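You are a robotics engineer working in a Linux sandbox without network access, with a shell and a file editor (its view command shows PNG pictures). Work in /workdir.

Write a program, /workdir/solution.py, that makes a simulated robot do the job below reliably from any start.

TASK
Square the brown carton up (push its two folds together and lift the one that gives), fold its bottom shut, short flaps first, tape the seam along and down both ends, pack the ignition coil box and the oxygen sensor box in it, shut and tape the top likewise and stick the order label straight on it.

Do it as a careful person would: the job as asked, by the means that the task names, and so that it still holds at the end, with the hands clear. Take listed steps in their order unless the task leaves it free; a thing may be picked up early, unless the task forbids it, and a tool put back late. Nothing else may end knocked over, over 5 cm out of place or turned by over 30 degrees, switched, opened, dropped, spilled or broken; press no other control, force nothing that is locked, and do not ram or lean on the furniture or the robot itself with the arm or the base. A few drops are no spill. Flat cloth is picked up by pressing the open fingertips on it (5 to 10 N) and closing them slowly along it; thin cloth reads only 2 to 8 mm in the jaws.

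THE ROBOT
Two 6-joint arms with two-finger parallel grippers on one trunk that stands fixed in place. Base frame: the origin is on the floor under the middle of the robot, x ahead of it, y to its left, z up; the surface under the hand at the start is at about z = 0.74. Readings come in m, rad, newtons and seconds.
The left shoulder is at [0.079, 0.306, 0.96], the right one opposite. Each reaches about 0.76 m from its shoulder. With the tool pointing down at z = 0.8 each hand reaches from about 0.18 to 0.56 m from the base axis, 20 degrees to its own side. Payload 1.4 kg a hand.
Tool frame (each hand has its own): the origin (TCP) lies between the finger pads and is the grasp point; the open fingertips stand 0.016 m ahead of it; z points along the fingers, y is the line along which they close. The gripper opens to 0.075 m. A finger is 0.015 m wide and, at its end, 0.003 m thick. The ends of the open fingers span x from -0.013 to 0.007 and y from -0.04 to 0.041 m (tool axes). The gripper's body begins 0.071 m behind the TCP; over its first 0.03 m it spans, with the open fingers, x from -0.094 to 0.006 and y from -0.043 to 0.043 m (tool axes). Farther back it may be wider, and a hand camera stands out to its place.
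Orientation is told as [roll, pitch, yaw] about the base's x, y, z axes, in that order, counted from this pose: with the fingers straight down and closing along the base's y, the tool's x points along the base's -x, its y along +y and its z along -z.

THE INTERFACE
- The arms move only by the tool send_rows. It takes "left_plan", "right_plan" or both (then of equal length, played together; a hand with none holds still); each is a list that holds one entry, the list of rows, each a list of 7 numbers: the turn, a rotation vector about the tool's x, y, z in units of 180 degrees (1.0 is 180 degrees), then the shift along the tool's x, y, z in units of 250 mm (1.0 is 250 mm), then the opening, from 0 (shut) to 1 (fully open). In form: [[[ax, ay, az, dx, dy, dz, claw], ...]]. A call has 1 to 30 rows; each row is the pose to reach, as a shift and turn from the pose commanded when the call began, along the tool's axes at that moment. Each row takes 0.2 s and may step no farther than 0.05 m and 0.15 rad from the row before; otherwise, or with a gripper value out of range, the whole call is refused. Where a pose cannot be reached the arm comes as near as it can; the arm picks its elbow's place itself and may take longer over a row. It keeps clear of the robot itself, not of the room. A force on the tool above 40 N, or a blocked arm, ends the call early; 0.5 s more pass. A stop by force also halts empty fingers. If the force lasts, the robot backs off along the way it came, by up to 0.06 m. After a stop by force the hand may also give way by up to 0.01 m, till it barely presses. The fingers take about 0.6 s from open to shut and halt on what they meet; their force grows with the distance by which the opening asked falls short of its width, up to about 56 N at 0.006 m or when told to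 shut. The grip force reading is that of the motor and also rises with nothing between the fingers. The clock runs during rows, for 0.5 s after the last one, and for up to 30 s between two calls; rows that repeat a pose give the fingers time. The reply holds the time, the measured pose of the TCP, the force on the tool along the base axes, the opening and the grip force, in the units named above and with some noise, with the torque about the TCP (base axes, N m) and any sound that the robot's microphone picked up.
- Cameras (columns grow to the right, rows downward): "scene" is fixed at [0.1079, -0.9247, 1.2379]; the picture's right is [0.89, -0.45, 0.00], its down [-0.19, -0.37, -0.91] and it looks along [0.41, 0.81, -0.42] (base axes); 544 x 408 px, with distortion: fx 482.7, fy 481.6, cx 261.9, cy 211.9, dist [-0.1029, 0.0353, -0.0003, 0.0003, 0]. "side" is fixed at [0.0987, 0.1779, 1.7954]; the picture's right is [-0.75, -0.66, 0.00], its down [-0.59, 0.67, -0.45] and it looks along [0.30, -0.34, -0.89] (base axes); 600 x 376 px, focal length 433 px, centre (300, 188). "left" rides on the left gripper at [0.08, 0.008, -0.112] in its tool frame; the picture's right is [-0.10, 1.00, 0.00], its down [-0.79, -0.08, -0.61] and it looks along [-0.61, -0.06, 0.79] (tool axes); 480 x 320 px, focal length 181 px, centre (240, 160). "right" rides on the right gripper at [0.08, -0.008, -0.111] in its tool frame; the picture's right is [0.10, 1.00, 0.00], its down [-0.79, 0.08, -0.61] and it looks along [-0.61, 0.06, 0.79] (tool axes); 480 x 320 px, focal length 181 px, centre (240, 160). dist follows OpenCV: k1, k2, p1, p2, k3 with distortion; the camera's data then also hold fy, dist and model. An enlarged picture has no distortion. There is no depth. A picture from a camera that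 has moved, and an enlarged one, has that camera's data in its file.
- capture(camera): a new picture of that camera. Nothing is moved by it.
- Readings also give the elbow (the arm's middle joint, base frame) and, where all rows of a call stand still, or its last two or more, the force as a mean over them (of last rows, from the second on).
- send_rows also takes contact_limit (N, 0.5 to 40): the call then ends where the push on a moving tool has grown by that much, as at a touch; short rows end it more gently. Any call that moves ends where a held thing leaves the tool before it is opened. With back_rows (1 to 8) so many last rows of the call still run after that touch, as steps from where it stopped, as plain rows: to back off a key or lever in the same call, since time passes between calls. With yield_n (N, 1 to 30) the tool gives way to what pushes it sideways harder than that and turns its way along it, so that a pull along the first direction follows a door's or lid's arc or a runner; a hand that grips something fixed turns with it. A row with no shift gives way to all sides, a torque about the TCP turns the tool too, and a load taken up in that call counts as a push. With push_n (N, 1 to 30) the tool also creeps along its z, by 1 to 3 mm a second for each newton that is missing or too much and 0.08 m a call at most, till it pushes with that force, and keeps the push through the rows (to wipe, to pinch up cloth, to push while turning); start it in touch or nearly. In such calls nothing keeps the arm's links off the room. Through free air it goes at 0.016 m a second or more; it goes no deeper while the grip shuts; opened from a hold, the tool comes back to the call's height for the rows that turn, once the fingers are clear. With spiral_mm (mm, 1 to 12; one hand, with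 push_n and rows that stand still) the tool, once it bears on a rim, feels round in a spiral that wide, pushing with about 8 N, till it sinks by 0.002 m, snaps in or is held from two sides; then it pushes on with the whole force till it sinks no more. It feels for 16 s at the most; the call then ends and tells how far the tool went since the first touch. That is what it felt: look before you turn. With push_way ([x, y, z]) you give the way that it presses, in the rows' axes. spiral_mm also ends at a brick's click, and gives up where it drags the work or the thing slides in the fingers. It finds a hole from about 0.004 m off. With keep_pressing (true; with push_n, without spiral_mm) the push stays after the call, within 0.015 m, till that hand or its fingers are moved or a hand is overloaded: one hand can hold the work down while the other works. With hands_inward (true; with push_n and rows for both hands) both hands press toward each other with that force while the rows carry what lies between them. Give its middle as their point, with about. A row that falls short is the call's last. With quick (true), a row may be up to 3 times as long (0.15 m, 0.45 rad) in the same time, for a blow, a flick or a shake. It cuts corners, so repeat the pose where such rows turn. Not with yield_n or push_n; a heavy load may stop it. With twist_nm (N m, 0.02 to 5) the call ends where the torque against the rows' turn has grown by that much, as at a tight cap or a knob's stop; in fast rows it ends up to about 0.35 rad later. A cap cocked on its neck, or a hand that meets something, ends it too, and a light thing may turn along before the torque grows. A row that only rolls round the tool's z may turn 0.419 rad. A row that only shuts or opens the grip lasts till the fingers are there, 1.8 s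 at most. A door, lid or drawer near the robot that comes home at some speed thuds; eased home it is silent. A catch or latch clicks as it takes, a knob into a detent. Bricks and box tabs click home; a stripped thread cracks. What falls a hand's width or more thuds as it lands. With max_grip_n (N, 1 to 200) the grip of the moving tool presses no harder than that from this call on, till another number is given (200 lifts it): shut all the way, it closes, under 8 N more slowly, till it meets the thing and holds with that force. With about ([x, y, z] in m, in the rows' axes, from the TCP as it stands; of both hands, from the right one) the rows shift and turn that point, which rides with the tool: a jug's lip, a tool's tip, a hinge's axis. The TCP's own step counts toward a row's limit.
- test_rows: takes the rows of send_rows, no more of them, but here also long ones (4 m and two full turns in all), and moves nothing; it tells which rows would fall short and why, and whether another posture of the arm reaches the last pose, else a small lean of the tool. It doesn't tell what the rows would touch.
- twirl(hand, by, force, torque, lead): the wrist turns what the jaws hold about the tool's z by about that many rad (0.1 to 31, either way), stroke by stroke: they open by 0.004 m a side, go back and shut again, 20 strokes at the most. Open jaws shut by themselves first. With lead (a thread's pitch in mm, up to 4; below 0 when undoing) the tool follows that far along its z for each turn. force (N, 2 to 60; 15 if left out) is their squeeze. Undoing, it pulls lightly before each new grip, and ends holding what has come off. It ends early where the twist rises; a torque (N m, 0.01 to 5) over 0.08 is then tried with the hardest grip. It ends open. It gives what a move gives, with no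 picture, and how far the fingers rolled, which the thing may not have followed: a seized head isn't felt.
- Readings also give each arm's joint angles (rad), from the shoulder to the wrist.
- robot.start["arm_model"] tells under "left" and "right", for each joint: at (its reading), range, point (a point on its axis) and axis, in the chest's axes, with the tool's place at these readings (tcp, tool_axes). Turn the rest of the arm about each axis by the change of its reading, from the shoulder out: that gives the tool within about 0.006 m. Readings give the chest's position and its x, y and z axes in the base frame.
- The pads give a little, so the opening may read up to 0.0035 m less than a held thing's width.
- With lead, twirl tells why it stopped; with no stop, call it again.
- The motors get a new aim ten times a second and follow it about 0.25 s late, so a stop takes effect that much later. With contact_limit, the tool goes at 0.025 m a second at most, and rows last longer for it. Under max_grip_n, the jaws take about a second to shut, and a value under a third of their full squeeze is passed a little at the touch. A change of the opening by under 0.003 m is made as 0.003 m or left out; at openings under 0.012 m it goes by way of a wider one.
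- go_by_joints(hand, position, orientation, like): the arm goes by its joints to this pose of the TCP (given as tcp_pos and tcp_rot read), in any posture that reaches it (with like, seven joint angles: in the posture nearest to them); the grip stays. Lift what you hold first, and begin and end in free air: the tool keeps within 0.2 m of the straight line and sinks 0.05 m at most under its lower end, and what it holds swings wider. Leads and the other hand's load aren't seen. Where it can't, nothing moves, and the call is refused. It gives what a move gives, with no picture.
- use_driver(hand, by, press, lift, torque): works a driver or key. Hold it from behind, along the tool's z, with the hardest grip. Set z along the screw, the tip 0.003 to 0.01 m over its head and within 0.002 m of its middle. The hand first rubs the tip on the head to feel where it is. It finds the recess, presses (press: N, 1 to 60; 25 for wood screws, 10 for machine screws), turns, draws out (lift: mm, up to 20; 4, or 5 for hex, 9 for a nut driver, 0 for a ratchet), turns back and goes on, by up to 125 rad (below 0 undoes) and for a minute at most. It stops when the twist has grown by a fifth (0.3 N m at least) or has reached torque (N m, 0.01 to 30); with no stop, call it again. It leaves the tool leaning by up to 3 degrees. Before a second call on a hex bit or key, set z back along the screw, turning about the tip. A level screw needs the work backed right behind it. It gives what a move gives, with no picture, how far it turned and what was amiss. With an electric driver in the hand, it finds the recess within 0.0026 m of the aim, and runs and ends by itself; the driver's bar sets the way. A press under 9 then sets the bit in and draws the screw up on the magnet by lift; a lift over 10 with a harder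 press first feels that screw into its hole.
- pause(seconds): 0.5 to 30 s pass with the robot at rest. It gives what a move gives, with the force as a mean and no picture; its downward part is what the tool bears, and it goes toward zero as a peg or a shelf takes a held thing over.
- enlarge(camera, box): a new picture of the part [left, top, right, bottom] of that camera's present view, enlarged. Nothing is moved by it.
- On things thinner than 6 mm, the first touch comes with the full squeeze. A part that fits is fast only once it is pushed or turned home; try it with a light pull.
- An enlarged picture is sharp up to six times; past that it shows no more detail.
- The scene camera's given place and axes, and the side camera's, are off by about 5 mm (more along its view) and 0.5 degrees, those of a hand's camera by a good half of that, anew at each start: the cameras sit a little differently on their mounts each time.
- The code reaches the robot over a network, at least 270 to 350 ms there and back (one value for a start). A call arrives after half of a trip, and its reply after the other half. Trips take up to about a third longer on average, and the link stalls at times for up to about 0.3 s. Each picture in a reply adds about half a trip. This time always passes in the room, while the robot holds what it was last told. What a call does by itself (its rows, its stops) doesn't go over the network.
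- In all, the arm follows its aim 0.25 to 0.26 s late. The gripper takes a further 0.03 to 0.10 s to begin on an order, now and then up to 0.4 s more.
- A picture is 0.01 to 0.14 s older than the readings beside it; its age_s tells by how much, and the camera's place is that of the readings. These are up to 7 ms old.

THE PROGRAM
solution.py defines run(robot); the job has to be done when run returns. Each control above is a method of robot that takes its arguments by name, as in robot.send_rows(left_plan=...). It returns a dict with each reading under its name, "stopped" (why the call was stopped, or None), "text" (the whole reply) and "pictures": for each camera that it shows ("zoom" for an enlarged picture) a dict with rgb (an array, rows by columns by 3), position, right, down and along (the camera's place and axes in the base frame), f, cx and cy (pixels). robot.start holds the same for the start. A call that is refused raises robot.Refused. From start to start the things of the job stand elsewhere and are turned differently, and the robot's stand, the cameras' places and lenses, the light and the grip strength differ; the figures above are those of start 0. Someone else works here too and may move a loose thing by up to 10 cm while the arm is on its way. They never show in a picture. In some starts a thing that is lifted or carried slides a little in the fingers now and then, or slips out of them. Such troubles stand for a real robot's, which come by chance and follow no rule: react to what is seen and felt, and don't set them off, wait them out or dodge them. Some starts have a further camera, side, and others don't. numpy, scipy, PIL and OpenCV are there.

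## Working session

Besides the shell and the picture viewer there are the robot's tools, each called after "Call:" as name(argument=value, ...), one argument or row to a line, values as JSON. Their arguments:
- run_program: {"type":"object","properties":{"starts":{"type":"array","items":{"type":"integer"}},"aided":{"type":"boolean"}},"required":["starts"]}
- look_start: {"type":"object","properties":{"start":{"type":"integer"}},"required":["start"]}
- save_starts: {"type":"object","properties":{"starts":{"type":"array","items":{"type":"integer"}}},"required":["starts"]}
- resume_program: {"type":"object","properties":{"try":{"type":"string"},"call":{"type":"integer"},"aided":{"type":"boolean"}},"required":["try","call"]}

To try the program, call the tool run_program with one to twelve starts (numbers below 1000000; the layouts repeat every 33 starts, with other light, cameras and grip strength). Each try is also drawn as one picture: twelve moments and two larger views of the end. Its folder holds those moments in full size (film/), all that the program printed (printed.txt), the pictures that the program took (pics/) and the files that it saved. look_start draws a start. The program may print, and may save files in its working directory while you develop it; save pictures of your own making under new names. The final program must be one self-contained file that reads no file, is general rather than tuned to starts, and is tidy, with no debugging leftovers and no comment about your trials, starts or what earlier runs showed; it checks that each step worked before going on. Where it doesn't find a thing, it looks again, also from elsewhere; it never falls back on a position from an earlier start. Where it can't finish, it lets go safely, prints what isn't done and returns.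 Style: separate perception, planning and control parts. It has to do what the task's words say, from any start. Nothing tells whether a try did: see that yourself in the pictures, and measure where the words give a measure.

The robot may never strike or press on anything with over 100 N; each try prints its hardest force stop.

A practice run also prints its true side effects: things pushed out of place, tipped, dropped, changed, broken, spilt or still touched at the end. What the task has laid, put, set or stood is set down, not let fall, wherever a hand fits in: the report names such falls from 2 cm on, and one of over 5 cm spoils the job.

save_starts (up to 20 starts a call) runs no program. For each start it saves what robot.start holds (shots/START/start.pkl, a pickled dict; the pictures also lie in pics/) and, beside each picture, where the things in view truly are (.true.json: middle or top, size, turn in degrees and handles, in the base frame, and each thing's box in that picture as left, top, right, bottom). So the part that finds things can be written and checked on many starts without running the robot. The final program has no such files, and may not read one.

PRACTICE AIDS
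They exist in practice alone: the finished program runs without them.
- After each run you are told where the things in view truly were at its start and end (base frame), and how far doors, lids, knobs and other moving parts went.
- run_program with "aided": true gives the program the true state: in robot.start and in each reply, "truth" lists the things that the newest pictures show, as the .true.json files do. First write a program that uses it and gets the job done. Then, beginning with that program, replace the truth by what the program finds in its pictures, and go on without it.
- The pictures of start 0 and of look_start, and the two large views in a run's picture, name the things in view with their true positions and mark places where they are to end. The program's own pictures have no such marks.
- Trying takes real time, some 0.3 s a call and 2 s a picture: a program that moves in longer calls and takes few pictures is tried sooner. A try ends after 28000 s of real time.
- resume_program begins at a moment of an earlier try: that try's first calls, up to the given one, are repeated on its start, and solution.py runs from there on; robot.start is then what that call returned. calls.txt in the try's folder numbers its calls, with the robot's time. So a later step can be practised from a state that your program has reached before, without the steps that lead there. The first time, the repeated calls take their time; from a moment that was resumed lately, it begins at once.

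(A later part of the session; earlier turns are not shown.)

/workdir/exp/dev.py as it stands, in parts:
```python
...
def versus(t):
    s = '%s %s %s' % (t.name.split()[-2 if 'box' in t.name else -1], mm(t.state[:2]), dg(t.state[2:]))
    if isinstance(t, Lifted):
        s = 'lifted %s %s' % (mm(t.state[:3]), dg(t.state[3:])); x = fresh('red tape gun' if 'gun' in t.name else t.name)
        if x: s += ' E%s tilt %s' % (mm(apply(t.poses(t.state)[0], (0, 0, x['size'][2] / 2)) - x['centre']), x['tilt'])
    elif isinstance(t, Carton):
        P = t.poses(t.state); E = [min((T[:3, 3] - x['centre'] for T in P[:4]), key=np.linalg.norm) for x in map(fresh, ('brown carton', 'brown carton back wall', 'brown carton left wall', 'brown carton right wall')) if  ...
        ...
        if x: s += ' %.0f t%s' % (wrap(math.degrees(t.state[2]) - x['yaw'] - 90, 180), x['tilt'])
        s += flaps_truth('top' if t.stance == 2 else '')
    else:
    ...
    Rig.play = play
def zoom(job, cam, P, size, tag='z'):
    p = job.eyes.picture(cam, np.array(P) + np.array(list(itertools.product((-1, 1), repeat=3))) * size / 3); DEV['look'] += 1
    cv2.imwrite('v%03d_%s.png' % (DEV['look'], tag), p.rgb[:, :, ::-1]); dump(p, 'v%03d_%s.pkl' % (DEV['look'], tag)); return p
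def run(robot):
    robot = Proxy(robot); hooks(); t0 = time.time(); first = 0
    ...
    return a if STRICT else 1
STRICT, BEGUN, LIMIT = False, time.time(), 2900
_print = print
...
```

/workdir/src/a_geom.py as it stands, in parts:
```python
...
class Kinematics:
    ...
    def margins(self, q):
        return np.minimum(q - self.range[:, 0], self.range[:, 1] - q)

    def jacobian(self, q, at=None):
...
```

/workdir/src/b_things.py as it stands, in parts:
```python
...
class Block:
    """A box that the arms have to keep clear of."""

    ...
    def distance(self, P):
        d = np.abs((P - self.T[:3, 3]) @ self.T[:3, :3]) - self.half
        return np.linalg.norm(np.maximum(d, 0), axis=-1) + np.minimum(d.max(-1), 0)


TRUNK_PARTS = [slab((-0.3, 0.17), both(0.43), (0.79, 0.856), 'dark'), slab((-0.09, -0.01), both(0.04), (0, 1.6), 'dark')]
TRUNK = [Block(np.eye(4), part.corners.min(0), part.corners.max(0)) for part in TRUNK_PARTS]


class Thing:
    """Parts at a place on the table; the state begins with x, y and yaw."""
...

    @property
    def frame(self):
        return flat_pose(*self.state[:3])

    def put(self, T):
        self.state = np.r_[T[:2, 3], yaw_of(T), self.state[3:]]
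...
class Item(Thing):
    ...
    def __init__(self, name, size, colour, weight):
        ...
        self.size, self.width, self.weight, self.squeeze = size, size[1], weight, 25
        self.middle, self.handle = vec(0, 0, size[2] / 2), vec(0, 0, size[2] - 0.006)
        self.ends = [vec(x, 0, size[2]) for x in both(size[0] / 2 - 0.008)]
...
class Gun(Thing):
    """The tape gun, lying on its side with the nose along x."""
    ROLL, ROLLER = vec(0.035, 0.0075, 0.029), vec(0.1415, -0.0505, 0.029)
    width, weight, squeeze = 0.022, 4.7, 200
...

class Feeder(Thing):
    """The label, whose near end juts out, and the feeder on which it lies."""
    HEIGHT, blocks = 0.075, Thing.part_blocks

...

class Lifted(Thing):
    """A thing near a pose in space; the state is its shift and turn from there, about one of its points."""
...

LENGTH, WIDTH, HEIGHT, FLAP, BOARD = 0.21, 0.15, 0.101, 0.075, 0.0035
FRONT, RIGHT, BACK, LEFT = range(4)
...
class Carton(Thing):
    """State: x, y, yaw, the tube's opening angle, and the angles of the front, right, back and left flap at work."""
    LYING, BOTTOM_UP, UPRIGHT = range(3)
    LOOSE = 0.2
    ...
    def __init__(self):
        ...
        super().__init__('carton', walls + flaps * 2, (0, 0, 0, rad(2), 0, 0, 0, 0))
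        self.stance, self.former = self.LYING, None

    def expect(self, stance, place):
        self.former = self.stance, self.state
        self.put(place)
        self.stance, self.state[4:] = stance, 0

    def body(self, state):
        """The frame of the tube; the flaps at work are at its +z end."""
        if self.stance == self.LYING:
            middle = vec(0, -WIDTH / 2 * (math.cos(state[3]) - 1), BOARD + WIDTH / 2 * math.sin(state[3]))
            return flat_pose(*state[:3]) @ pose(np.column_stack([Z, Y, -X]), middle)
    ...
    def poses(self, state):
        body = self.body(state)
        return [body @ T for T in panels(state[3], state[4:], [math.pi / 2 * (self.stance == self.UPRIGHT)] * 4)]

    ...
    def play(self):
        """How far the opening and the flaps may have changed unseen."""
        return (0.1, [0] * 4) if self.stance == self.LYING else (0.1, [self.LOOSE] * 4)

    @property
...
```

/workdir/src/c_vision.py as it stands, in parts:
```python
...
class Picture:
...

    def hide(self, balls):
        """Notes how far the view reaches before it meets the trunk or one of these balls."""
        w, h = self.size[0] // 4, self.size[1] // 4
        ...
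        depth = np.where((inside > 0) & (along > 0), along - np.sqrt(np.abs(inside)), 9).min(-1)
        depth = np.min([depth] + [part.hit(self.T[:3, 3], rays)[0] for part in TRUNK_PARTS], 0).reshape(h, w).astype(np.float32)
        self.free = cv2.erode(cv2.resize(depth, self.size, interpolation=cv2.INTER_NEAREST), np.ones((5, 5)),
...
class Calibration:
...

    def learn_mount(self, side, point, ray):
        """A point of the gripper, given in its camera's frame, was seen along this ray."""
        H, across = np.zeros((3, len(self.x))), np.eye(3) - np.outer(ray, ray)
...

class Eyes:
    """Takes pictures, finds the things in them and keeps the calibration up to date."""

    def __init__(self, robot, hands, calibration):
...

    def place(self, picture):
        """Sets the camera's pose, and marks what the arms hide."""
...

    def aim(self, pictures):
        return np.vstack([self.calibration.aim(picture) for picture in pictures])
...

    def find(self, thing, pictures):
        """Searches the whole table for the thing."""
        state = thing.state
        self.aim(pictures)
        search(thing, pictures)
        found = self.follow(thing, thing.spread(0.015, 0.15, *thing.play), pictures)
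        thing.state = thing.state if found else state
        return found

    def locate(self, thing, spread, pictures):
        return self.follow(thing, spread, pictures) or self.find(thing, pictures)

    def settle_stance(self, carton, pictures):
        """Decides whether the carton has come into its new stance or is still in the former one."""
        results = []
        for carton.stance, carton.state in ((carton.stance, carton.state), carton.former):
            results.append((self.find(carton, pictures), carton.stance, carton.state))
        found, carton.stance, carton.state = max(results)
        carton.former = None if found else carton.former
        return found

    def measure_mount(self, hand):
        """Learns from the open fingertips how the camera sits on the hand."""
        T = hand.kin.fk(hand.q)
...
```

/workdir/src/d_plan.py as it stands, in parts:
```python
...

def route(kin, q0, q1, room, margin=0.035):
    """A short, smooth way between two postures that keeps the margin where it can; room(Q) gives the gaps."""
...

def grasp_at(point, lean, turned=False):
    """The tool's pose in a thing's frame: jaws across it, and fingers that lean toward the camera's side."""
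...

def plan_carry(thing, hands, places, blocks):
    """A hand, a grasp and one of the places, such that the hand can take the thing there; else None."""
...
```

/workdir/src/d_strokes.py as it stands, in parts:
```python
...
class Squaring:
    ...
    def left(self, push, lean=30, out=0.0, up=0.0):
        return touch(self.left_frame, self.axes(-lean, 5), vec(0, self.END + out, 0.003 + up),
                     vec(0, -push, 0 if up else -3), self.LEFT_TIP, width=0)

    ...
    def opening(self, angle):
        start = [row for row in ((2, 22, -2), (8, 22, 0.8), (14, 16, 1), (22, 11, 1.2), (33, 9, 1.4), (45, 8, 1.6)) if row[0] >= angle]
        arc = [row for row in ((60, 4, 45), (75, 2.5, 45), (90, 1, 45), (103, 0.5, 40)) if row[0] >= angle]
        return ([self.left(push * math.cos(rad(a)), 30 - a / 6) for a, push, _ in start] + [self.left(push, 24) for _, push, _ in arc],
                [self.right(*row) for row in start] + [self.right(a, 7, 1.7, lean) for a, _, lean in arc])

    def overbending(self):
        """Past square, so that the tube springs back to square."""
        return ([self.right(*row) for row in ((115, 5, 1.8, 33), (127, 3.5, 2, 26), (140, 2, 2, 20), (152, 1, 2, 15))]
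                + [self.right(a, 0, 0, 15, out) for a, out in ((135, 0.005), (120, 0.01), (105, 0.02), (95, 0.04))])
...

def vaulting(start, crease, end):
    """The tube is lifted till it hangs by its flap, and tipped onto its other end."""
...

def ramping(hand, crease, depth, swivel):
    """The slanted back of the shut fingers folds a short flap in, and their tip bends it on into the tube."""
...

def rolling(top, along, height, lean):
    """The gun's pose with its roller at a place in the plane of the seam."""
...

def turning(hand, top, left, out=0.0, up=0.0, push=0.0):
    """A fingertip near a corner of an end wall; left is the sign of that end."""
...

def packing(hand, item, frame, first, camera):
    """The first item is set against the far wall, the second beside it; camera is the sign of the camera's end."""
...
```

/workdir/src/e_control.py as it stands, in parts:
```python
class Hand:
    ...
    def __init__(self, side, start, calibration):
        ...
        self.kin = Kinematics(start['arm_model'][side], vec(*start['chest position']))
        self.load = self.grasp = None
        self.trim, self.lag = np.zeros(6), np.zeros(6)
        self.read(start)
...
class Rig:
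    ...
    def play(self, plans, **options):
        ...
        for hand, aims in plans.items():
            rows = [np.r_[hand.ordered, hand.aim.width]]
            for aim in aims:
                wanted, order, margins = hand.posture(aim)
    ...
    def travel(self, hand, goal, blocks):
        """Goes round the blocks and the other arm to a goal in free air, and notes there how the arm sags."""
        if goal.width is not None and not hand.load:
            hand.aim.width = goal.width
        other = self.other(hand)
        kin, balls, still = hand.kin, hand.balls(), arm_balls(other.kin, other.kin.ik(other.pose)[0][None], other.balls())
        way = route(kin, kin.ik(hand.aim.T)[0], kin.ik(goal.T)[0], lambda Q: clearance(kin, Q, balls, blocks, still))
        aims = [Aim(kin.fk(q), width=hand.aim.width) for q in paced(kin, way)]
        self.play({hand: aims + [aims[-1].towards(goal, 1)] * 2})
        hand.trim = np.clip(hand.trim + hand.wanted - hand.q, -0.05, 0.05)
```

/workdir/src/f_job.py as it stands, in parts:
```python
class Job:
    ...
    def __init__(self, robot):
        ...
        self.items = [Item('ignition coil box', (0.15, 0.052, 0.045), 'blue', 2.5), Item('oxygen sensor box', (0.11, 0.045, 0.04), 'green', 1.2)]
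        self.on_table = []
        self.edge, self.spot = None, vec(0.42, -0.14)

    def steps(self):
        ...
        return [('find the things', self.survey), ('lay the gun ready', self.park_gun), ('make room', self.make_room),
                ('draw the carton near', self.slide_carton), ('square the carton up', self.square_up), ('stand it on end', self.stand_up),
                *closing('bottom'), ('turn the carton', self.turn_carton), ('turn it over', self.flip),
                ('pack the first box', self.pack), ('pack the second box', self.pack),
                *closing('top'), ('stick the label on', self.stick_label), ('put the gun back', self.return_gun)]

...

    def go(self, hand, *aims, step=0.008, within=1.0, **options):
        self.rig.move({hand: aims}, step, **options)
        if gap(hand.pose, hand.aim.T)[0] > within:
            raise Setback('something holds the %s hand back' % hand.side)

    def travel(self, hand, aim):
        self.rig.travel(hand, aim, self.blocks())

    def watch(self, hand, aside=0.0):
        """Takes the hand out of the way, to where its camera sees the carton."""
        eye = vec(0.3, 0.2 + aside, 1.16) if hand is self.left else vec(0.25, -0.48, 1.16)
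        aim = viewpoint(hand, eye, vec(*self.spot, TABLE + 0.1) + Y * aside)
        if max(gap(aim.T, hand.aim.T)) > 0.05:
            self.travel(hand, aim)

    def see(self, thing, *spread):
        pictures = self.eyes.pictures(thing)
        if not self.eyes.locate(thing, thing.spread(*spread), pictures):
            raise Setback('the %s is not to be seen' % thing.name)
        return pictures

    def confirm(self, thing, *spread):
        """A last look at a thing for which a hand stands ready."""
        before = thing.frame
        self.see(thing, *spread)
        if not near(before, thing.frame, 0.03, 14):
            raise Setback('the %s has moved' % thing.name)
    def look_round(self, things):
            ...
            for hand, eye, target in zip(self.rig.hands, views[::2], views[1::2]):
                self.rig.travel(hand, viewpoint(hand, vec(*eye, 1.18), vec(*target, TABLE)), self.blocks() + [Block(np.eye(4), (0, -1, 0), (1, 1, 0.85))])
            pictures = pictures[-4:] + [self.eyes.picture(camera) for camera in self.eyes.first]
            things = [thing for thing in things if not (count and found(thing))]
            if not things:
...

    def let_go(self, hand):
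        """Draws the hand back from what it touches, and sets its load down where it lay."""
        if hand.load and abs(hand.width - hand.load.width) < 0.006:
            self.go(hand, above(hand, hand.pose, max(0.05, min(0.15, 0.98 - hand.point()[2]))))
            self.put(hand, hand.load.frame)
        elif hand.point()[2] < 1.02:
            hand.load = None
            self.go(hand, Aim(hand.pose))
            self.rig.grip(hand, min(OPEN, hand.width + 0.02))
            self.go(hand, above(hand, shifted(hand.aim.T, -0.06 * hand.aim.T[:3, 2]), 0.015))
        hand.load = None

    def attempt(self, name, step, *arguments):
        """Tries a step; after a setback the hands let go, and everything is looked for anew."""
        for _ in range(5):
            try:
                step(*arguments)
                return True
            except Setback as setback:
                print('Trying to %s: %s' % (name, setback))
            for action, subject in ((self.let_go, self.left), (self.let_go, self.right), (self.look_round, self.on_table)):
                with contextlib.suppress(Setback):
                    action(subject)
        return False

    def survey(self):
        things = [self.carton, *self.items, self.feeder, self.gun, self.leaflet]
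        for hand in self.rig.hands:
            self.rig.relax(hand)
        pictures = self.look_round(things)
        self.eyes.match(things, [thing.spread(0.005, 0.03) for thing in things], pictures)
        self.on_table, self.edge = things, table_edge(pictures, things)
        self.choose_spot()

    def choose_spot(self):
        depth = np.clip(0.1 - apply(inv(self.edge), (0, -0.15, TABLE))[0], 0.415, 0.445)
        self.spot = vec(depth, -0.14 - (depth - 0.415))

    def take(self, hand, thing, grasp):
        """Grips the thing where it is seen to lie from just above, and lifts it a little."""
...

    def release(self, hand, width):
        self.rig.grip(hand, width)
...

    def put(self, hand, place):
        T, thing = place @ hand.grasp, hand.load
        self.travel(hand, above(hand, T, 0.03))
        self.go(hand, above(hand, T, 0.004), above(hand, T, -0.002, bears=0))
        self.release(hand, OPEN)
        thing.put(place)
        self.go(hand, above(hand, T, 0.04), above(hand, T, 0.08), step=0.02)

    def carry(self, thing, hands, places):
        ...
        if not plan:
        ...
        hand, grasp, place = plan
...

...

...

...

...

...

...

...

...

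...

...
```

View /workdir/view/a.png

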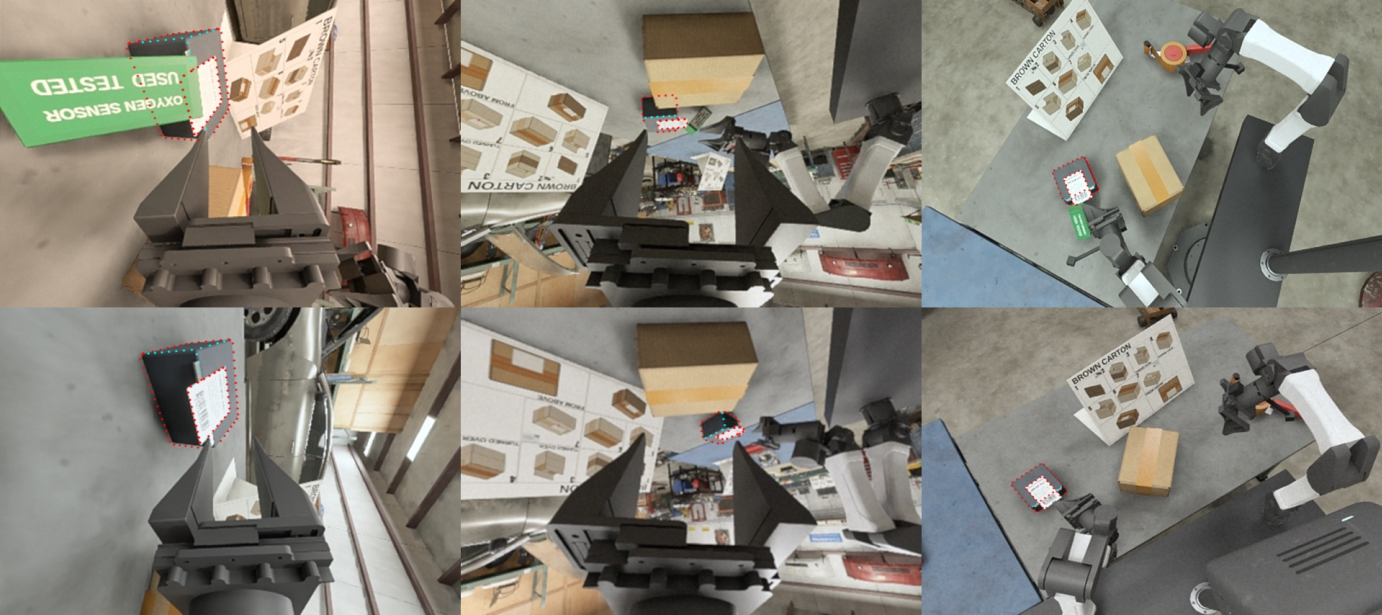

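```bash
cd /workdir; cat > /tmp/e.py <<'E'
exec(open('/workdir/tools/ed.py').read())
# margins
sub(G,'''        return np.minimum(q - self.range[:, 0], self.range[:, 1] - q)
''','''        """The joints' distances from their limits; for the stretched elbow, the reach that is left in decimetres."""
        low = q - self.range[:, 0]
        low[2] = 10 * (self.upper + self.fore) * (math.cos(0.1) - math.cos(max(q[2] + self.fore_angle, 0) / 2))
        return np.minimum(low, self.range[:, 1] - q)
''')
# blocks hide the view
sub(T,'''    """A box that the arms have to keep clear of."""''','''    """A box that the arms have to keep clear of, and that hides what is behind it."""''')
between(T,'TRUNK_PARTS = ','class Thing','''TRUNK = [Block(np.eye(4), (-0.3, -0.43, 0.79), (0.17, 0.43, 0.856)), Block(np.eye(4), (-0.09, -0.04, 0), (-0.01, 0.04, 1.6))]


''')
sub(T,'''np.minimum(d.max(-1), 0)
''','''np.minimum(d.max(-1), 0)

    def depth(self, eye, rays):
        return slab(*map(both, self.half), 'dark').hit(apply(inv(self.T), eye), rays @ self.T[:3, :3])[0]
''')
sub(V,'''    def hide(self, balls):
        """Notes how far the view reaches before it meets the trunk or one of these balls."""''','''    def hide(self, balls, blocks):
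        """Notes how far the view reaches before it meets one of these."""''')
sub(V,"[part.hit(self.T[:3, 3], rays)[0] for part in TRUNK_PARTS]","[block.depth(self.T[:3, 3], rays) for block in blocks]")
between(V,'    def place(self, picture):','    def aim(self, pictures):','''    def place(self, picture, blocks):
        """Sets the camera's pose, and marks what the robot and the blocks hide."""
        hand = self.hands.get(picture.camera)
        picture.arm = hand and (hand.kin, hand.kin.ik(picture.told @ inv(self.mounts[hand.side]))[0], hand.torque)
        self.calibration.aim(picture)
        balls = []
        for other in self.hands.values():
            P, r = arm_balls(other.kin, other.kin.ik(other.pose)[0][None], hand_balls(other.width))
            balls.append(np.c_[P[0], r][:-3] if other is hand else np.c_[P[0], r + 0.01])
        picture.hide(np.vstack(balls), [*TRUNK, *blocks])
        return picture

    def preview(self, camera, blocks):
        """A stand-in for the picture that the camera would take now."""
        picture, hand = self.first[camera], self.hands.get(camera)
        if hand:
            picture.told = hand.kin.fk(hand.q) @ self.mounts[camera]
        return self.place(picture, blocks)

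    def picture(self, camera, blocks=()):
        picture = self.place(Picture(self.robot.capture(camera=camera)['pictures'][camera], camera), blocks)
        self.greys[camera] += picture.table_colour()
        greys = self.greys[camera] or [(np.median(picture.light), 0.05, 0.01)]
        picture.grey = np.r_[greys[-1][0], np.median(greys, 0)[1:]]
        return picture

    def pictures(self, thing, blocks, most=3):
        """New pictures from the cameras that have the best view of the thing."""
        def worth(camera):
            return Edges(self.preview(camera, blocks), thing.parts, thing.poses(thing.state)).outline.sum()
        worths = {camera: worth(camera) for camera in self.first}
        cameras = [*self.hands, *sorted(self.fixed, key=worths.get, reverse=True)]
        return [self.picture(camera, blocks) for camera in [c for c in cameras if worths[c] >= 0.3 * max(worths.values())][:most]]

''')
between(V,'    def find(self, thing, pictures):','    def locate(','''    def find(self, thing, pictures):
        """Searches the whole table for the thing, in each shape that it may have."""
        best = 0, thing.state
        for thing.state in thing.shapes():
            self.aim(pictures)
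            search(thing, pictures)
            found = self.follow(thing, thing.spread(0.015, 0.15, *thing.play), pictures)
            best = (found, thing.state) if found > best[0] else best
            if found > 0.8:
                break
        found, thing.state = best
        return found

''')
between(V,'\n    def measure_mount(','','')
between(V,'\n    def learn_mount(','\n\nclass Eyes','')
sub(T,'''    @property
    def frame(self):''','''    def shapes(self):
        return [self.state]

    @property
    def frame(self):''')
between(T,'class Lifted','LENGTH, WIDTH, HEIGHT','')
# gun
between(T,'    ROLL, ROLLER','\n\nclass Feeder','''    ROLL, ROLLER = vec(0.035, 0.0075, 0.029), vec(0.143, -0.051, 0.029)
    width, weight, squeeze = 0.022, 4.7, 200
    middle, handle, ends = vec(0.02, 0, 0.029), vec(-0.055, -0.0192, 0.029), [vec(-0.135, -0.0192, 0.044)]
    balls = np.array([(*ROLL, 0.06), (0.1, -0.02, 0.029, 0.04), (0.138, -0.045, 0.029, 0.033)]
                     + [(x, -0.0192, 0.029, 0.023) for x in (-0.06, -0.1, -0.14)])

    def __init__(self):
        super().__init__('tape gun', [disc(self.ROLL, 0.038, (0.003, 0.055), 'red'), disc(self.ROLL, 0.055, (0.005, 0.053), 'brown'),
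                                      slab((-0.156, -0.02), (-0.0302, -0.0082), (0.012, 0.046), 'red')])
''')
sub(T,'size[2] - 0.006)','size[2] - 0.009)')
# stances
sub(T,'LYING, BOTTOM_UP, UPRIGHT = range(3)','LYING, BOTTOM_UP, ON_SIDE, UPRIGHT = range(4)')
sub(T,'''        if self.stance == self.LYING:
            middle''','''        if self.stance in (self.LYING, self.ON_SIDE):
            middle''')
sub(T,'(self.stance == self.UPRIGHT)] * 4)]','(self.stance >= self.ON_SIDE)] * 4)]')
sub(T,'''        return (0.1, [0] * 4) if self.stance == self.LYING else (0.1, [self.LOOSE] * 4)
''','''        return 0.1, [self.LOOSE * (self.stance in (self.BOTTOM_UP, self.UPRIGHT) and not self.taped)] * 4

    def shapes(self):
        openings = [a for a in (2, 25, 45, 65, 85) if self.stance == self.LYING and abs(a - self.opening) > 8]
        return [self.state] + [np.r_[self.state[:3], rad(a), self.state[4:]] for a in openings]
''')
sub(T,'self.stance, self.former = self.LYING, None','self.stance, self.former, self.taped = self.LYING, None, False')
sub(T,'''        self.former = self.stance, self.state
        self.put(place)
        self.stance, self.state[4:] = stance, 0''','''        self.former = self.stance, self.taped, self.state
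        self.put(place)
        self.stance, self.taped, self.state[4:] = stance, False, 0''')
between(V,'        for carton.stance, carton.state in','        carton.former = None if','''        for carton.stance, carton.taped, carton.state in ((carton.stance, carton.taped, carton.state), carton.former):
            results.append((self.find(carton, pictures), carton.stance, carton.taped, carton.state))
        found, carton.stance, carton.taped, carton.state = max(results)
''')
# planning
between(P,'def plan_carry','','''LEANS = -10, 10, -25, -40, -52


def plan_carry(thing, hands, places, blocks):
    """A hand, a grasp and one of the places, such that the hand can take the thing there; else None."""
    places = list(itertools.islice(places, 400))
    for lean, hand, turned in itertools.product(LEANS, hands, (True, False)):
        grasp = grasp_at(thing.handle, lean, turned)
        if can_grasp(hand, thing.frame @ grasp, blocks):
            for place in places:
                if can_grasp(hand, place @ grasp, blocks):
                    return hand, grasp, place


def plan_drag(thing, hands, blocks):
    """A hand and a grasp at one end, by which the thing can be drawn nearer along its length, and that shift; else None."""
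    for lean, hand, end in itertools.product(LEANS, hands, thing.ends):
        grasp, shift = grasp_at(vec(end[0] * 0.85, *thing.handle[1:]), lean, end[0] < 0), thing.frame[:3, 0] * math.copysign(0.07, end[0])
        T = thing.frame @ grasp
        if unit(hand.kin.base - T[:3, 3]) @ shift > 0.035 and can_grasp(hand, T, blocks) and can_grasp(hand, shifted(T, shift), blocks):
            return hand, grasp, shift
''')
sub(P,'''def route(''','''def arms_gap(*sweeps):
    """The least gap between two arms, each given as a hand and the aims that it passes."""
    (P, r), (Q, s) = (arm_balls(hand.kin, [hand.kin.ik(aim.T)[0] for aim in aims], hand.balls()) for hand, aims in sweeps)
    return min((cdist(p, q) - r[:, None] - s).min() for p in P for q in Q)


def route(''')
sub(P,'''def grasp_at(''','''def lookouts(hand, target):
    """Aims from which the hand's camera sees the target, ever farther to the hand's own side."""
    eye, way = (vec(0.3, 0.2, 1.16), Y) if hand.side == 'left' else (vec(0.25, -0.48, 1.16), -Y)
    return (viewpoint(hand, eye + way * aside, target + way * aside / 2) for aside in (0, 0.08, 0.16, 0.24, 0.32))


def grasp_at(''')
# strokes
sub(S,'0 if up else -3)','0 if up else -5)')
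sub(S,'''arc = [row for row in ((60, 4, 45), (75, 2.5, 45), (90, 1, 45), (103, 0.5, 40)) if row[0] >= angle]''','''arc = [row for row in ((60, 4, 7, 45), (75, 2.5, 8, 45), (90, 1, 10, 45), (103, 0.5, 12, 40)) if row[0] >= angle]''')
sub(S,'for _, push, _ in arc]','for _, push, _, _ in arc]')
sub(S,'[self.right(a, 7, 1.7, lean) for a, _, lean in arc]','[self.right(a, push, 1.7, lean) for a, _, push, lean in arc]')
sub(S,'((115, 5, 1.8, 33), (127, 3.5, 2, 26), (140, 2, 2, 20), (152, 1, 2, 15))','((115, 11, 1.8, 33), (127, 8, 2, 26), (140, 4.5, 2, 20), (152, 2, 2, 15))')
between(S,'def vaulting','def ramping','''def vaulting(start, crease, end, length):
    """The tube is lifted till it hangs by its flap, and tipped onto its other end."""
    rise = math.hypot(WIDTH, length) + 0.02 - crease[2]
    lift = [by_upper_flap(start, crease + (x, y, rise * share), pitch)
            for x, y, share, pitch in ((0, 0.008, 0.38, 38), (0.01, 0.016, 0.77, 60), (0.02, 0.016, 1, 78))]
    return lift + [by_upper_flap(end, rot(Y, -rad(tilt)) @ (WIDTH, y, length) + (-WIDTH / 2, 0, up), 78)
                   for tilt, y, up in ((18, 0, 0.025), (16, 0.003, 0), (8, 0.008, 0), (0, 0.012, 0))]


''')
between(S,'def rolling(top','def turning','''class Taping:
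    """The gun's roller runs up one end wall, along the seam and down the other; it passes the corners in the air."""
    END, TOP, DEPTH = 0.1215, 0.015, -0.048

    def __init__(self, top, grasp):
        self.top, self.grasp, self.roller = top, grasp, apply(inv(grasp), Gun.ROLLER)

    def at(self, along, height, lean, push=0.0, press=0.0):
        axes = rot(X, -rad(lean)) @ tool_axes(-X, -Z) @ self.grasp[:3, :3]
        return touch(self.top, axes, vec(0, along, height), vec(0, push, -press), self.roller)

    def miss(self, hand):
        """How far the roller lies from its aim, in the carton's axes."""
        return (hand.point(self.roller) - apply(hand.aim.T, self.roller)) @ self.top[:3, :3]

    def feel(self, hand, axis):
        """Takes the place of a face from the roller that presses on it."""
        if abs(self.miss(hand) @ axis) > 0.018:
            raise Setback('the roller has not met the carton')
        self.top = self.top @ pose(np.eye(3), self.miss(hand) * axis)

    def onto_first_end(self):
        return [self.at(-0.16, -0.02, -3), self.at(-0.14, self.DEPTH, -3), self.at(-self.END, self.DEPTH, -3), self.at(-self.END, self.DEPTH, -3, 6)]

    def onto_top(self):
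        return [self.at(-self.END, self.DEPTH, -3, 6), self.at(-self.END, -0.012, -3, 6), self.at(-0.126, -0.012, -3), self.at(-0.14, 0, -2),
                self.at(-0.135, 0.03, 0), self.at(-0.097, 0.032, 3), self.at(-0.097, self.TOP, 3), self.at(-0.097, self.TOP, 3, 0, 7)]

    def to_middle(self):
        return [self.at(-0.097, self.TOP, 3, 0.5, 7), self.at(-0.01, self.TOP, 5, 0.5, 7)]

    def to_corner(self):
        return [self.at(0.045, self.TOP, 25, 0.5, 7), self.at(0.09, self.TOP, 45, 0, 6.5)]

    def round_corner(self):
        return [self.at(0.104, self.TOP, 48, 0, 6), self.at(0.106, 0.024, 50), self.at(0.142, 0.024, 54), self.at(0.142, -0.018, 56)]

    def onto_second_end(self):
        return [self.at(self.END, -0.018, 56), self.at(self.END, -0.018, 56, -6)]

    def cutting(self):
        return [self.at(self.END, -0.018, 56, -6)] + [self.at(self.END, self.DEPTH, lean, -6) for lean in (56, 46, 38, 30)]

    def leaving(self):
        return [self.at(0.15, self.DEPTH, 35), self.at(0.15, 0.06, 30), self.at(0.05, 0.09, 15)]


''')
# control
sub(C,'''        self.load = self.grasp = None
''','''        self.load, self.grasp, self.idle = None, None, True
''')
sub(C,'''            rows = [np.r_[hand.ordered, hand.aim.width]]
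''','''            rows, hand.idle = [np.r_[hand.ordered, hand.aim.width]], False
''')
sub(C,'''        if goal.width is not None and not hand.load:
            hand.aim.width = goal.width
''','''        if goal.width is not None and not hand.load:
            hand.aim.width = goal.width
        goal = goal.but(width=hand.aim.width)
''')
sub(C,'aims + [aims[-1].towards(goal, 1)] * 2})','aims + [goal] * 2})')
sub(C,'np.clip(hand.trim + hand.wanted - hand.q, -0.05, 0.05)','np.clip(hand.trim + np.clip(hand.wanted - hand.q, -0.02, 0.02), -0.04, 0.04)')
# job
between(J,'    def go(self','    def see(self','''    def go(self, hand, *aims, step=0.008, within=1.0, **options):
        self.make_way(hand, aims)
        self.rig.move({hand: aims}, step, **options)
        if gap(hand.pose, hand.aim.T)[0] > within:
            raise Setback('something holds the %s hand back' % hand.side)

    def travel(self, hand, aim):
        self.make_way(hand, [aim])
        self.rig.travel(hand, aim, self.blocks())

    def make_way(self, hand, aims):
        other = self.rig.other(hand)
        if other.idle and arms_gap((hand, aims), (other, [other.aim])) < 0.05:
            self.watch(other, aims)

    def watch(self, hand, other_aims=()):
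        """Takes the hand out of the other's way, to where its camera sees the carton."""
        other = self.rig.other(hand)
        for aim in lookouts(hand, vec(*self.spot, TABLE + 0.1)):
            if arms_gap((hand, [aim]), (other, [other.aim, *other_aims])) > 0.08:
                break
        if max(gap(aim.T, hand.aim.T)) > 0.05:
            self.rig.travel(hand, aim, self.blocks())
        hand.idle = True

''')
sub(J,'pictures = self.eyes.pictures(thing)','pictures = self.eyes.pictures(thing, self.blocks(thing) if thing in self.on_table else [])')
sub(J,'''(1, 1, 0.85))])
''','''(1, 1, 0.85))])
                hand.idle = True
''')
between(J,'    def let_go','    def survey','''    def let_go(self, hand):
        """Sets the hand's load down where it lay, or draws the hand back from what it touches."""
        if hand.load and hand.width > hand.load.width / 2 > hand.aim.width:
            self.go(hand, above(hand, hand.pose, max(0.05, min(0.15, 0.98 - hand.point()[2]))))
            self.put(hand, hand.load.frame)
        elif hand.point()[2] < 1.02 and not hand.idle:
            hand.load = None
            self.go(hand, Aim(hand.pose))
            self.rig.grip(hand, min(OPEN, hand.width + 0.02))
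            self.go(hand, above(hand, shifted(hand.aim.T, -0.06 * hand.aim.T[:3, 2]), 0.015))
        hand.load = None

    def recover(self):
        """Both hands let go and withdraw, and everything is looked for anew."""
        for _ in range(3):
            for action, hand in itertools.product((self.let_go, self.watch), self.rig.hands):
                with contextlib.suppress(Setback):
                    action(hand)
            if all(hand.idle and not hand.load for hand in self.rig.hands):
                with contextlib.suppress(Setback):
                    self.look_round(self.on_table)
                return True
        return False

    def attempt(self, name, step, *arguments):
        for _ in range(5):
            try:
                step(*arguments)
                return True
            except Setback as setback:
                print('Trying to %s: %s' % (name, setback))
            self.patience -= 1
            if not self.recover() or self.patience < 0:
                break
        return False

''')
sub(J,'''        self.on_table = []
''','''        self.on_table, self.patience = [], 12
''')
between(J,'    def take(self','    def release','''    def seize(self, hand, thing, grasp):
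        """Grips the thing where it is seen to lie from just above."""
        self.travel(hand, above(hand, thing.frame @ grasp, 0.09, width=OPEN))
        self.confirm(thing, 0.008, 0.06)
        T = thing.frame @ grasp
        self.go(hand, above(hand, T, 0.045), Aim(T, bears=0), step=0.015, within=0.016)
        self.rig.grip(hand, 0, thing.squeeze)
        if not 0.75 < hand.width / thing.width < 1.2:
            raise Setback('the %s is not in the jaws' % thing.name)
        thing.note_home()
        return T

    def take(self, hand, thing, grasp):
        T = self.seize(hand, thing, grasp)
        hand.load, hand.grasp = thing, grasp
        self.go(hand, above(hand, T, 0.008), above(hand, T, 0.03), step=0.012)

''')
between(J,'    def put(self','    def gun_grasp','''    def put(self, hand, place):
        T, thing = place @ hand.grasp, hand.load
        self.travel(hand, above(hand, T, 0.03))
        self.go(hand, above(hand, T, 0.004), above(hand, T, -0.002, bears=0))
        thing.put(place)
        self.leave(hand, T)

    def leave(self, hand, T):
        self.release(hand, OPEN)
        self.go(hand, above(hand, T, 0.04), above(hand, T, 0.08), step=0.02)

    def carry(self, thing, hands, places):
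        """Takes the thing to one of the places(); where no hand can, it is first drawn nearer."""
        for _ in range(4):
            plan = plan_carry(thing, hands, places(), self.blocks(thing))
            if plan:
                hand, grasp, place = plan
                self.watch(self.rig.other(hand))
                self.take(hand, thing, grasp)
                self.put(hand, place)
                return self.confirm(thing, 0.008, 0.06)
            self.draw_near(thing, hands)
        raise Setback('no hand can carry the %s' % thing.name)

    def draw_near(self, thing, hands):
        """Drags the thing by its near end, or else hooks it with the shut fingers."""
        def stroke():
            return reachable(hand, (hooking(hand, thing, end, camera) for end in thing.ends for camera in (1, -1)), 0.04, self.blocks(thing), 0)
        hands = sorted(hands, key=lambda hand: np.linalg.norm(thing.frame[:3, 3] - hand.kin.base))
        hand, grasp, shift = plan_drag(thing, hands, self.blocks(thing)) or (hands[0], None, None)
        self.watch(self.rig.other(hand))
        if grasp is None:
            self.travel(hand, stroke()[0])
            self.confirm(thing, 0.008, 0.06)
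            thing.note_home()
            self.go(hand, *stroke(), step=0.01)
        else:
            self.go(hand, Aim(shifted(self.seize(hand, thing, grasp), shift)))
            thing.put(shifted(thing.frame, shift))
            self.leave(hand, hand.aim.T)
        self.watch(hand)
        self.see(thing, 0.015, 0.15)

''')
sub(J,'''        places = (T for T in free_places(self.gun, places, self.blocks(self.gun), self.edge)
                  if self.right.margin([Aim(shifted(T @ self.gun_grasp(), Z * 0.04), 5 * Z)]) > 0.15)
        self.carry(self.gun, [self.right], places)''','''        self.carry(self.gun, [self.right], lambda: (T for T in free_places(self.gun, places, self.blocks(self.gun), self.edge)
                                                    if self.right.margin([Aim(shifted(T @ self.gun_grasp(), Z * 0.04), 5 * Z)]) > 0.15))''')
sub(J,'''        if not near(self.gun.frame, flat_pose(*home), 0.03, 14):
            self.carry(self.gun, [self.right], [flat_pose(*home + (*inward * shift, rad(turn)))
                                                for shift, turn in ((0, 0), (0.015, 0), (0.015, -10), (0.015, 10), (0.025, -17), (0.025, 17))])''','''        places = [flat_pose(*home + (*inward * shift, rad(turn))) for shift, turn in ((0, 0), (0.015, 0), (0.015, -10), (0.025, -17), (0.035, -21))]
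        if not near(self.gun.frame, places[0], 0.03, 14):
            self.carry(self.gun, [self.right], lambda: places)''')
sub(J,'self.carry(item, self.rig.hands, self.places_near(item, zones))','self.carry(item, self.rig.hands, lambda: self.places_near(item, zones))')
sub(J,'self.carry(item, self.rig.hands, (T for T','self.carry(item, self.rig.hands, lambda: (T for T')
sub(J,'self.watch(self.left, 0.22)','self.watch(self.left)')
sub(J,'self.go(right, *down, rest=2)','self.go(right, *down[:3], within=0.02)\n        self.go(right, *down[3:], rest=2, within=0.025)')
between(J,'    def stand_up','    def grip_board','''    def stand_up(self, stance):
        """Stands the lying carton on its far end."""
        def stroke():
            start = carton.frame
            crease = apply(inv(start), carton.crease(BACK)[:3, 3])
            vault = vaulting(start, crease, shifted(end, (0.015, -0.015, 0)), HEIGHT + (BOARD if stance == carton.UPRIGHT else FLAP))
            return onto_upper_flap(start, crease) + [eased(right, aim, 0.05 * Z) for aim in vault]
        right, carton, end = self.right, self.carton, self.work_place(stance)
        if carton.stance == stance:
            return
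        self.square_up()
        self.watch(self.left)
        self.make_way(right, stroke())
        self.travel(right, stroke()[0])
        self.confirm(carton, 0.008, 0.06, 0.04)
        aims = stroke()
        self.go(right, *aims[1:4], step=0.02, within=0.02)
        self.go(right, aims[4], step=0.004, max_grip_n=200)
        self.grip_board(right)
        carton.expect(stance, end)
        self.go(right, *aims[5:], step=0.01)
        self.rig.grip(right, 0.035)
        self.go(right, above(right, right.aim.T, 0.06), step=0.015)
        self.see(carton, 0.015, 0.12, 0.2, (0.05, 0.05, 0.1, 0.05))
        carton.former = None

''')
sub(S,'def vaulting(','''def onto_upper_flap(F, crease):
    return ([by_upper_flap(F, crease + (-0.02, 0, 0.09), 45, 0.09, width=OPEN)]
            + [by_upper_flap(F, crease + (x, 0, z), 25) for x, z in ((-0.055, 0.012), (-0.045, -0.013), (0, -0.018))]
            + [by_upper_flap(F, crease, 15, width=0.019)])


def vaulting(''')
between(J,'    def work_place','    def places_near','''    def work_place(self, stance):
        return flat_pose(self.spot[0], -0.215, rad(12)) if stance == Carton.UPRIGHT else flat_pose(*self.spot, rad(20))

''')
sub(J,'self.work_place())','self.work_place(carton.stance))',0)
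between(J,'    def flip(self','    def pack','''    def lay_down(self):
        """Lifts the carton between two fingertips, about which it swings onto its side."""
        carton, sides = self.carton, dict(zip(self.rig.hands, (1, -1)))

        def pinch(F, *rows, step=0.008):
            self.rig.move({hand: [eased(hand, pinching(F, side, *row)) for row in rows] for hand, side in sides.items()}, step)
        if carton.stance != carton.BOTTOM_UP:
            return
        self.turn_carton()
        for hand, side in sides.items():
            self.travel(hand, eased(hand, pinching(carton.frame, side, -0.045, 0.16, 0.05)))
        self.confirm(carton, 0.012, 0.1)
        start, end = carton.frame, flat_pose(self.spot[0], -0.125, rad(6))
        pinch(start, (-0.045, 0.12, 0.02), step=0.015)
        carton.expect(carton.ON_SIDE, end @ pose(np.eye(3), -Y * WIDTH / 2))
        pinch(start, (-0.045, 0.12, 0, 2), (-0.045, 0.12, 0, 8), (-0.02, 0.145, 0, 8), (0, 0.165, 0, 8), (0.02, 0.176, 0, 8), step=0.006)
        pinch(end, (0, 0.176, 0, 8), (0, 0.122, 0, 8), (0, 0.122), (0, 0.122, 0.025))
        pinch(end, (0, 0.2, 0.07), step=0.02)
        self.see(carton, 0.015, 0.1)
        carton.former = None

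''')
sub(J,'''        carton, sides = self.carton, dict(zip(self.rig.hands, (1, -1)))
        for hand, side in sides.items():
            self.travel(hand, turning(hand, carton.top, side, 0.03, 0.08))
        self.see(carton, 0.01, 0.06)''','''        carton, sides = self.carton, dict(zip(self.rig.hands, (1, -1)))
        if carton.state[2] < rad(22):
            return
        for hand, side in sides.items():
            self.travel(hand, turning(hand, carton.top, side, 0.03, 0.08))
        self.confirm(carton, 0.01, 0.06)''')
sub(J,'''('stand it on end', self.stand_up),
                *closing('bottom'), ('turn the carton', self.turn_carton), ('turn it over', self.flip),''','''
                ('stand it on end', self.stand_up, Carton.BOTTOM_UP), *closing('bottom'),
                ('lay the carton down', self.lay_down), ('stand it upright', self.stand_up, Carton.UPRIGHT),''')
sub(J,"self.square_up), \n","self.square_up),\n")
between(J,"        rest = self.gun.frame\n",'    def check_tape','''        self.travel(right, Taping(carton.top, right.grasp).onto_first_end()[0])
        self.confirm(carton, 0.006, 0.04, 0.01, [0.05] * 4)
        top, gun = carton.top, Taping(carton.top, right.grasp)
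        self.go(left, *shutting(top), within=0.02)
        carton.state[3:] = math.pi / 2
        self.go(right, *gun.onto_first_end())
        gun.feel(right, Y)
        self.go(right, *gun.onto_top())
        gun.feel(right, Z)
        self.go(right, *gun.to_middle(), within=0.025)
        self.go(left, *stepping_aside(top), step=0.015)
        self.go(right, *gun.to_corner())
        gun.feel(right, Z)
        self.go(right, *gun.round_corner(), within=0.02)
        self.go(left, steadying(top, 0.002, 18, 2))
        self.go(right, *gun.onto_second_end())
        gun.feel(right, Y)
        self.go(right, *gun.cutting())
        self.go(left, steadying(top, 0.002, 18))
        self.go(right, *gun.leaving(), step=0.012)
        self.go(left, steadying(top, 0.002), steadying(top, 0.05), eased(left, steadying(top @ pose(np.eye(3), (0.03, 0.12, 0)), 0.06)), step=0.015)
        self.put(right, self.gun.frame)
        self.check_tape()
        carton.taped = True

''')
sub(S,'class Taping:','''def shutting(top):
    return [straddling(top, *row) for row in ((0.06, 0), (0.045, 0), (0.038, 3, 0.065), (0.03, 7, 0.05), (0.022, 11, 0.04),
                                              (0.012, 15, 0.033), (0.004, 19, 0.03))]


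def stepping_aside(top):
    return [straddling(top, 0.008, 0, 0.03), straddling(top, 0.04, 0, 0.03), straddling(top, 0.04, 0, 0, 0.09, 0.04),
            steadying(top, 0.03), steadying(top, 0.002, 3), steadying(top, 0.002, 18)]


class Taping:''')
sub(J,'(contrast < 0.1)','(contrast < 0.15)')
# label in two steps
sub(J,'''('stick the label on', self.stick_label), (''','''('lay the label on', self.lay_label), ('press the label down', self.press_label),
                (''')
sub(J,'def stick_label','def lay_label')
between(J,'        self.go(left, *stroke[7:], step=0.006)','        self.travel(left, straddling(carton.top, 0.08','''        self.go(left, *stroke[7:], step=0.006)
        self.label.put(frames()[1])
        del self.feeder.parts[0]

    def press_label(self):
        left, carton, label = self.left, self.carton, self.label
''')
sub(J,'''        self.on_table, self.patience''','''        self.label = Thing('order label', [label_part(HEIGHT + BOARD)])
        self.on_table, self.patience''')
D='exp/dev.py'
sub(D,'stance == 2','stance >= 2',0)
between(D,"    if isinstance(t, Lifted):","isinstance(t, Carton):","    if ")
between(D,'def zoom(','def run(','')
sub(D,"STRICT, BEGUN, LIMIT = False","""_feel = Taping.feel
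def _f(self, hand, axis): log('  FEEL', mm(self.miss(hand))); _feel(self, hand, axis)
Taping.feel = _f
STRICT, BEGUN, LIMIT = True""")
sub('tools/dry.py',"for nm in ('take','put'):","for nm in ('take','put','seize'):")
sub('tools/dry.py',"TAKING=a[0] if nm=='take' else hand.load;","old=TAKING; TAKING=a[0] if nm!='put' else hand.load;")
sub('tools/dry.py',"finally: TAKING=None; self.rig.robot.held=.003","finally: TAKING=old; self.rig.robot.held=.003")
open('/workdir/tools/dry_extra.py','w').write('''Job.see=lambda self,*a,**k:(see(self),[])[1]
tape_contrast=lambda *a:np.ones(3)
area_inside=lambda *a:1
Taping.feel=_feel
_dn=Job.draw_near
def dn(self,thing,hands):
    global TAKING; TAKING=thing; before=thing.state.copy(); last=[]; w=self.watch
    self.watch=lambda h,*a:(last.append((h,h.aim.T)),w(h,*a)); _dn(self,thing,hands); del self.watch; TAKING=None
    hook=np.allclose(before,thing.state); m=self.rig.robot; m.hops=getattr(m,'hops','')+(' HOOK-' if hook else ' DRAG-')+thing.name[:4]
    if hook:
        hand,T=last[-1]; p=apply(inv(thing.frame),T[:3,3]); far=-np.sign(apply(inv(thing.frame), hand.kin.base)[1]); piv=-p[0]*.45
        thing.put(thing.frame@pose(rot(Z,math.atan(-far*.062/(p[0]-piv))),X*piv)@pose(np.eye(3),-X*piv))
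''')
E
python3 /tmp/e.py; cat tools/dryall.sh; timeout 300 python3 tools/dry.py -v 8 2>&1 | tail -20
```

```text
#!/bin/bash
cd /workdir; export OMP_NUM_THREADS=1 OPENBLAS_NUM_THREADS=1
python3 tools/dry.py "$@" $(seq 0 16) > /tmp/d1.txt 2>&1 & python3 tools/dry.py "$@" $(seq 17 32) > /tmp/d2.txt 2>&1; wait; cat /tmp/d1.txt /tmp/d2.txt
       line 160 self.travel(hand, above(hand, T, 0.03)) obstl=-0.019
       line 161 self.go(hand, above(hand, T, 0.004), above(hand, T, -0.002, bears=0)) obstl=0.006
       line 155 self.rig.grip(hand, width) obstl=0.006
       line 55 self.rig.travel(hand, aim, self.blocks()) ml=-0.175
       line 139 self.travel(hand, above(hand, thing.frame @ grasp, 0.09, width=OPEN)) ml=-0.137
       line 142 self.go(hand, above(hand, T, 0.045), Aim(T, bears=0), step=0.015, with obstl=0.007
       line 152 self.go(hand, above(hand, T, 0.008), above(hand, T, 0.03), step=0.012) obstl=0.003
       line 160 self.travel(hand, above(hand, T, 0.03)) obstl=-0.005
       line 507 self.go(left, *stroke[3:6], step=0.012) obstl=0.002
8 0.415  282 calls 57 looks 1021 s cpu 27 | 2 make_room obstl=-0.019 (2s) | 13 pack ml=-0.175 (4s) | 14 pack ml=-0.137 obstl=-0.005 (4s) | 20 lay_label obstl=0.002 (1s)
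```

```bash
cd /workdir; echo "Job.draw_near=dn" >> tools/dry_extra.py; cat > /tmp/a.py <<'E'
import sys; sys.argv=['x']
exec(open('/workdir/tools/dry.py').read())
m,job=make(8)
for h in job.rig.hands:
    for a in lookouts(h,vec(*job.spot,TABLE+.1)): print(h.side,a.T[:3,3],h.kin.ik(a.T)[0],h.posture(a)[2].min())
_r=route
def route(kin,q0,q1,room,margin=.035):
    w=_r(kin,q0,q1,room,margin)
    if room(w).min()<.005: print(q0,q1,kin.fk(q0)[:3,3],kin.fk(q1)[:3,3],mm(room(w)))
    return w
job.park_gun(); job.make_room(); print([i.state for i in job.items],job.left.grasp)
E
python3 /tmp/a.py
```

```text
left [0.35  0.082 1.11 ] [ 0.509  0.219  1.09   1.408  1.152 -0.474] 0.1314667980886886
left [0.348 0.156 1.084] [ 0.233  0.038  1.432  1.326  0.946 -0.739] 0.2132790520215485
left [0.319 0.2   1.087] [ 0.095 -0.129  1.583  1.356  0.924 -0.809] 0.18284578223519418
left [0.35  0.235 1.053] [-0.077  0.042  1.565  1.413  0.803 -1.088] 0.12346566161244765
left [0.318 0.317 1.06 ] [-0.423  0.055  1.542  1.709  0.757 -1.504] -0.17468563758552358
right [ 0.329 -0.296  1.038] [-0.245 -0.084  1.715  1.343  0.933 -0.988] 0.19434562681916112
right [ 0.295 -0.377  1.048] [-0.636 -0.002  1.617  1.643  0.843 -1.438] -0.10877229947050537
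right [ 0.291 -0.452  1.053] [-0.852  0.298  1.286  1.936  0.873 -1.77 ] -0.40367929885668685
right [ 0.256 -0.534  1.06 ] [-1.099  0.606  0.851  2.262  0.929 -2.035] -0.7315605592670547
right [ 0.252 -0.611  1.064] [-1.183  1.003  0.24   2.585  0.99  -2.15 ] -1.464850833922812
[-0.785  1.015  1.135  0.378  1.212 -0.463] [-0.98   1.087  0.943  0.984  0.883 -1.371] [ 0.503 -0.686  0.799] [ 0.41  -0.692  0.799] [-1 10 20 29 36 41 45 47 48 48 48 49 49 49 50 50 49 48 44 39 33 25 16 7 -1]
[ 0.723  1.073  0.931  0.709  1.486 -0.184] [ 0.334  1.084  0.892  0.909  1.213 -0.929] [ 0.476 -0.075  0.801] [0.56  0.1   0.801] [22 42 59 55 47 42 39 40 44 54 67 72 81 92 105 117 126 131 129 120 101 77 53 12 3]
[array([0.42, 0.14, 2.88]), array([0.56 , 0.1  , 1.833])] [[ 0.906  0.    -0.423  0.   ]
 [ 0.    -1.     0.     0.   ]
 [-0.423  0.    -0.906  0.031]
 [ 0.     0.     0.     1.   ]]
```

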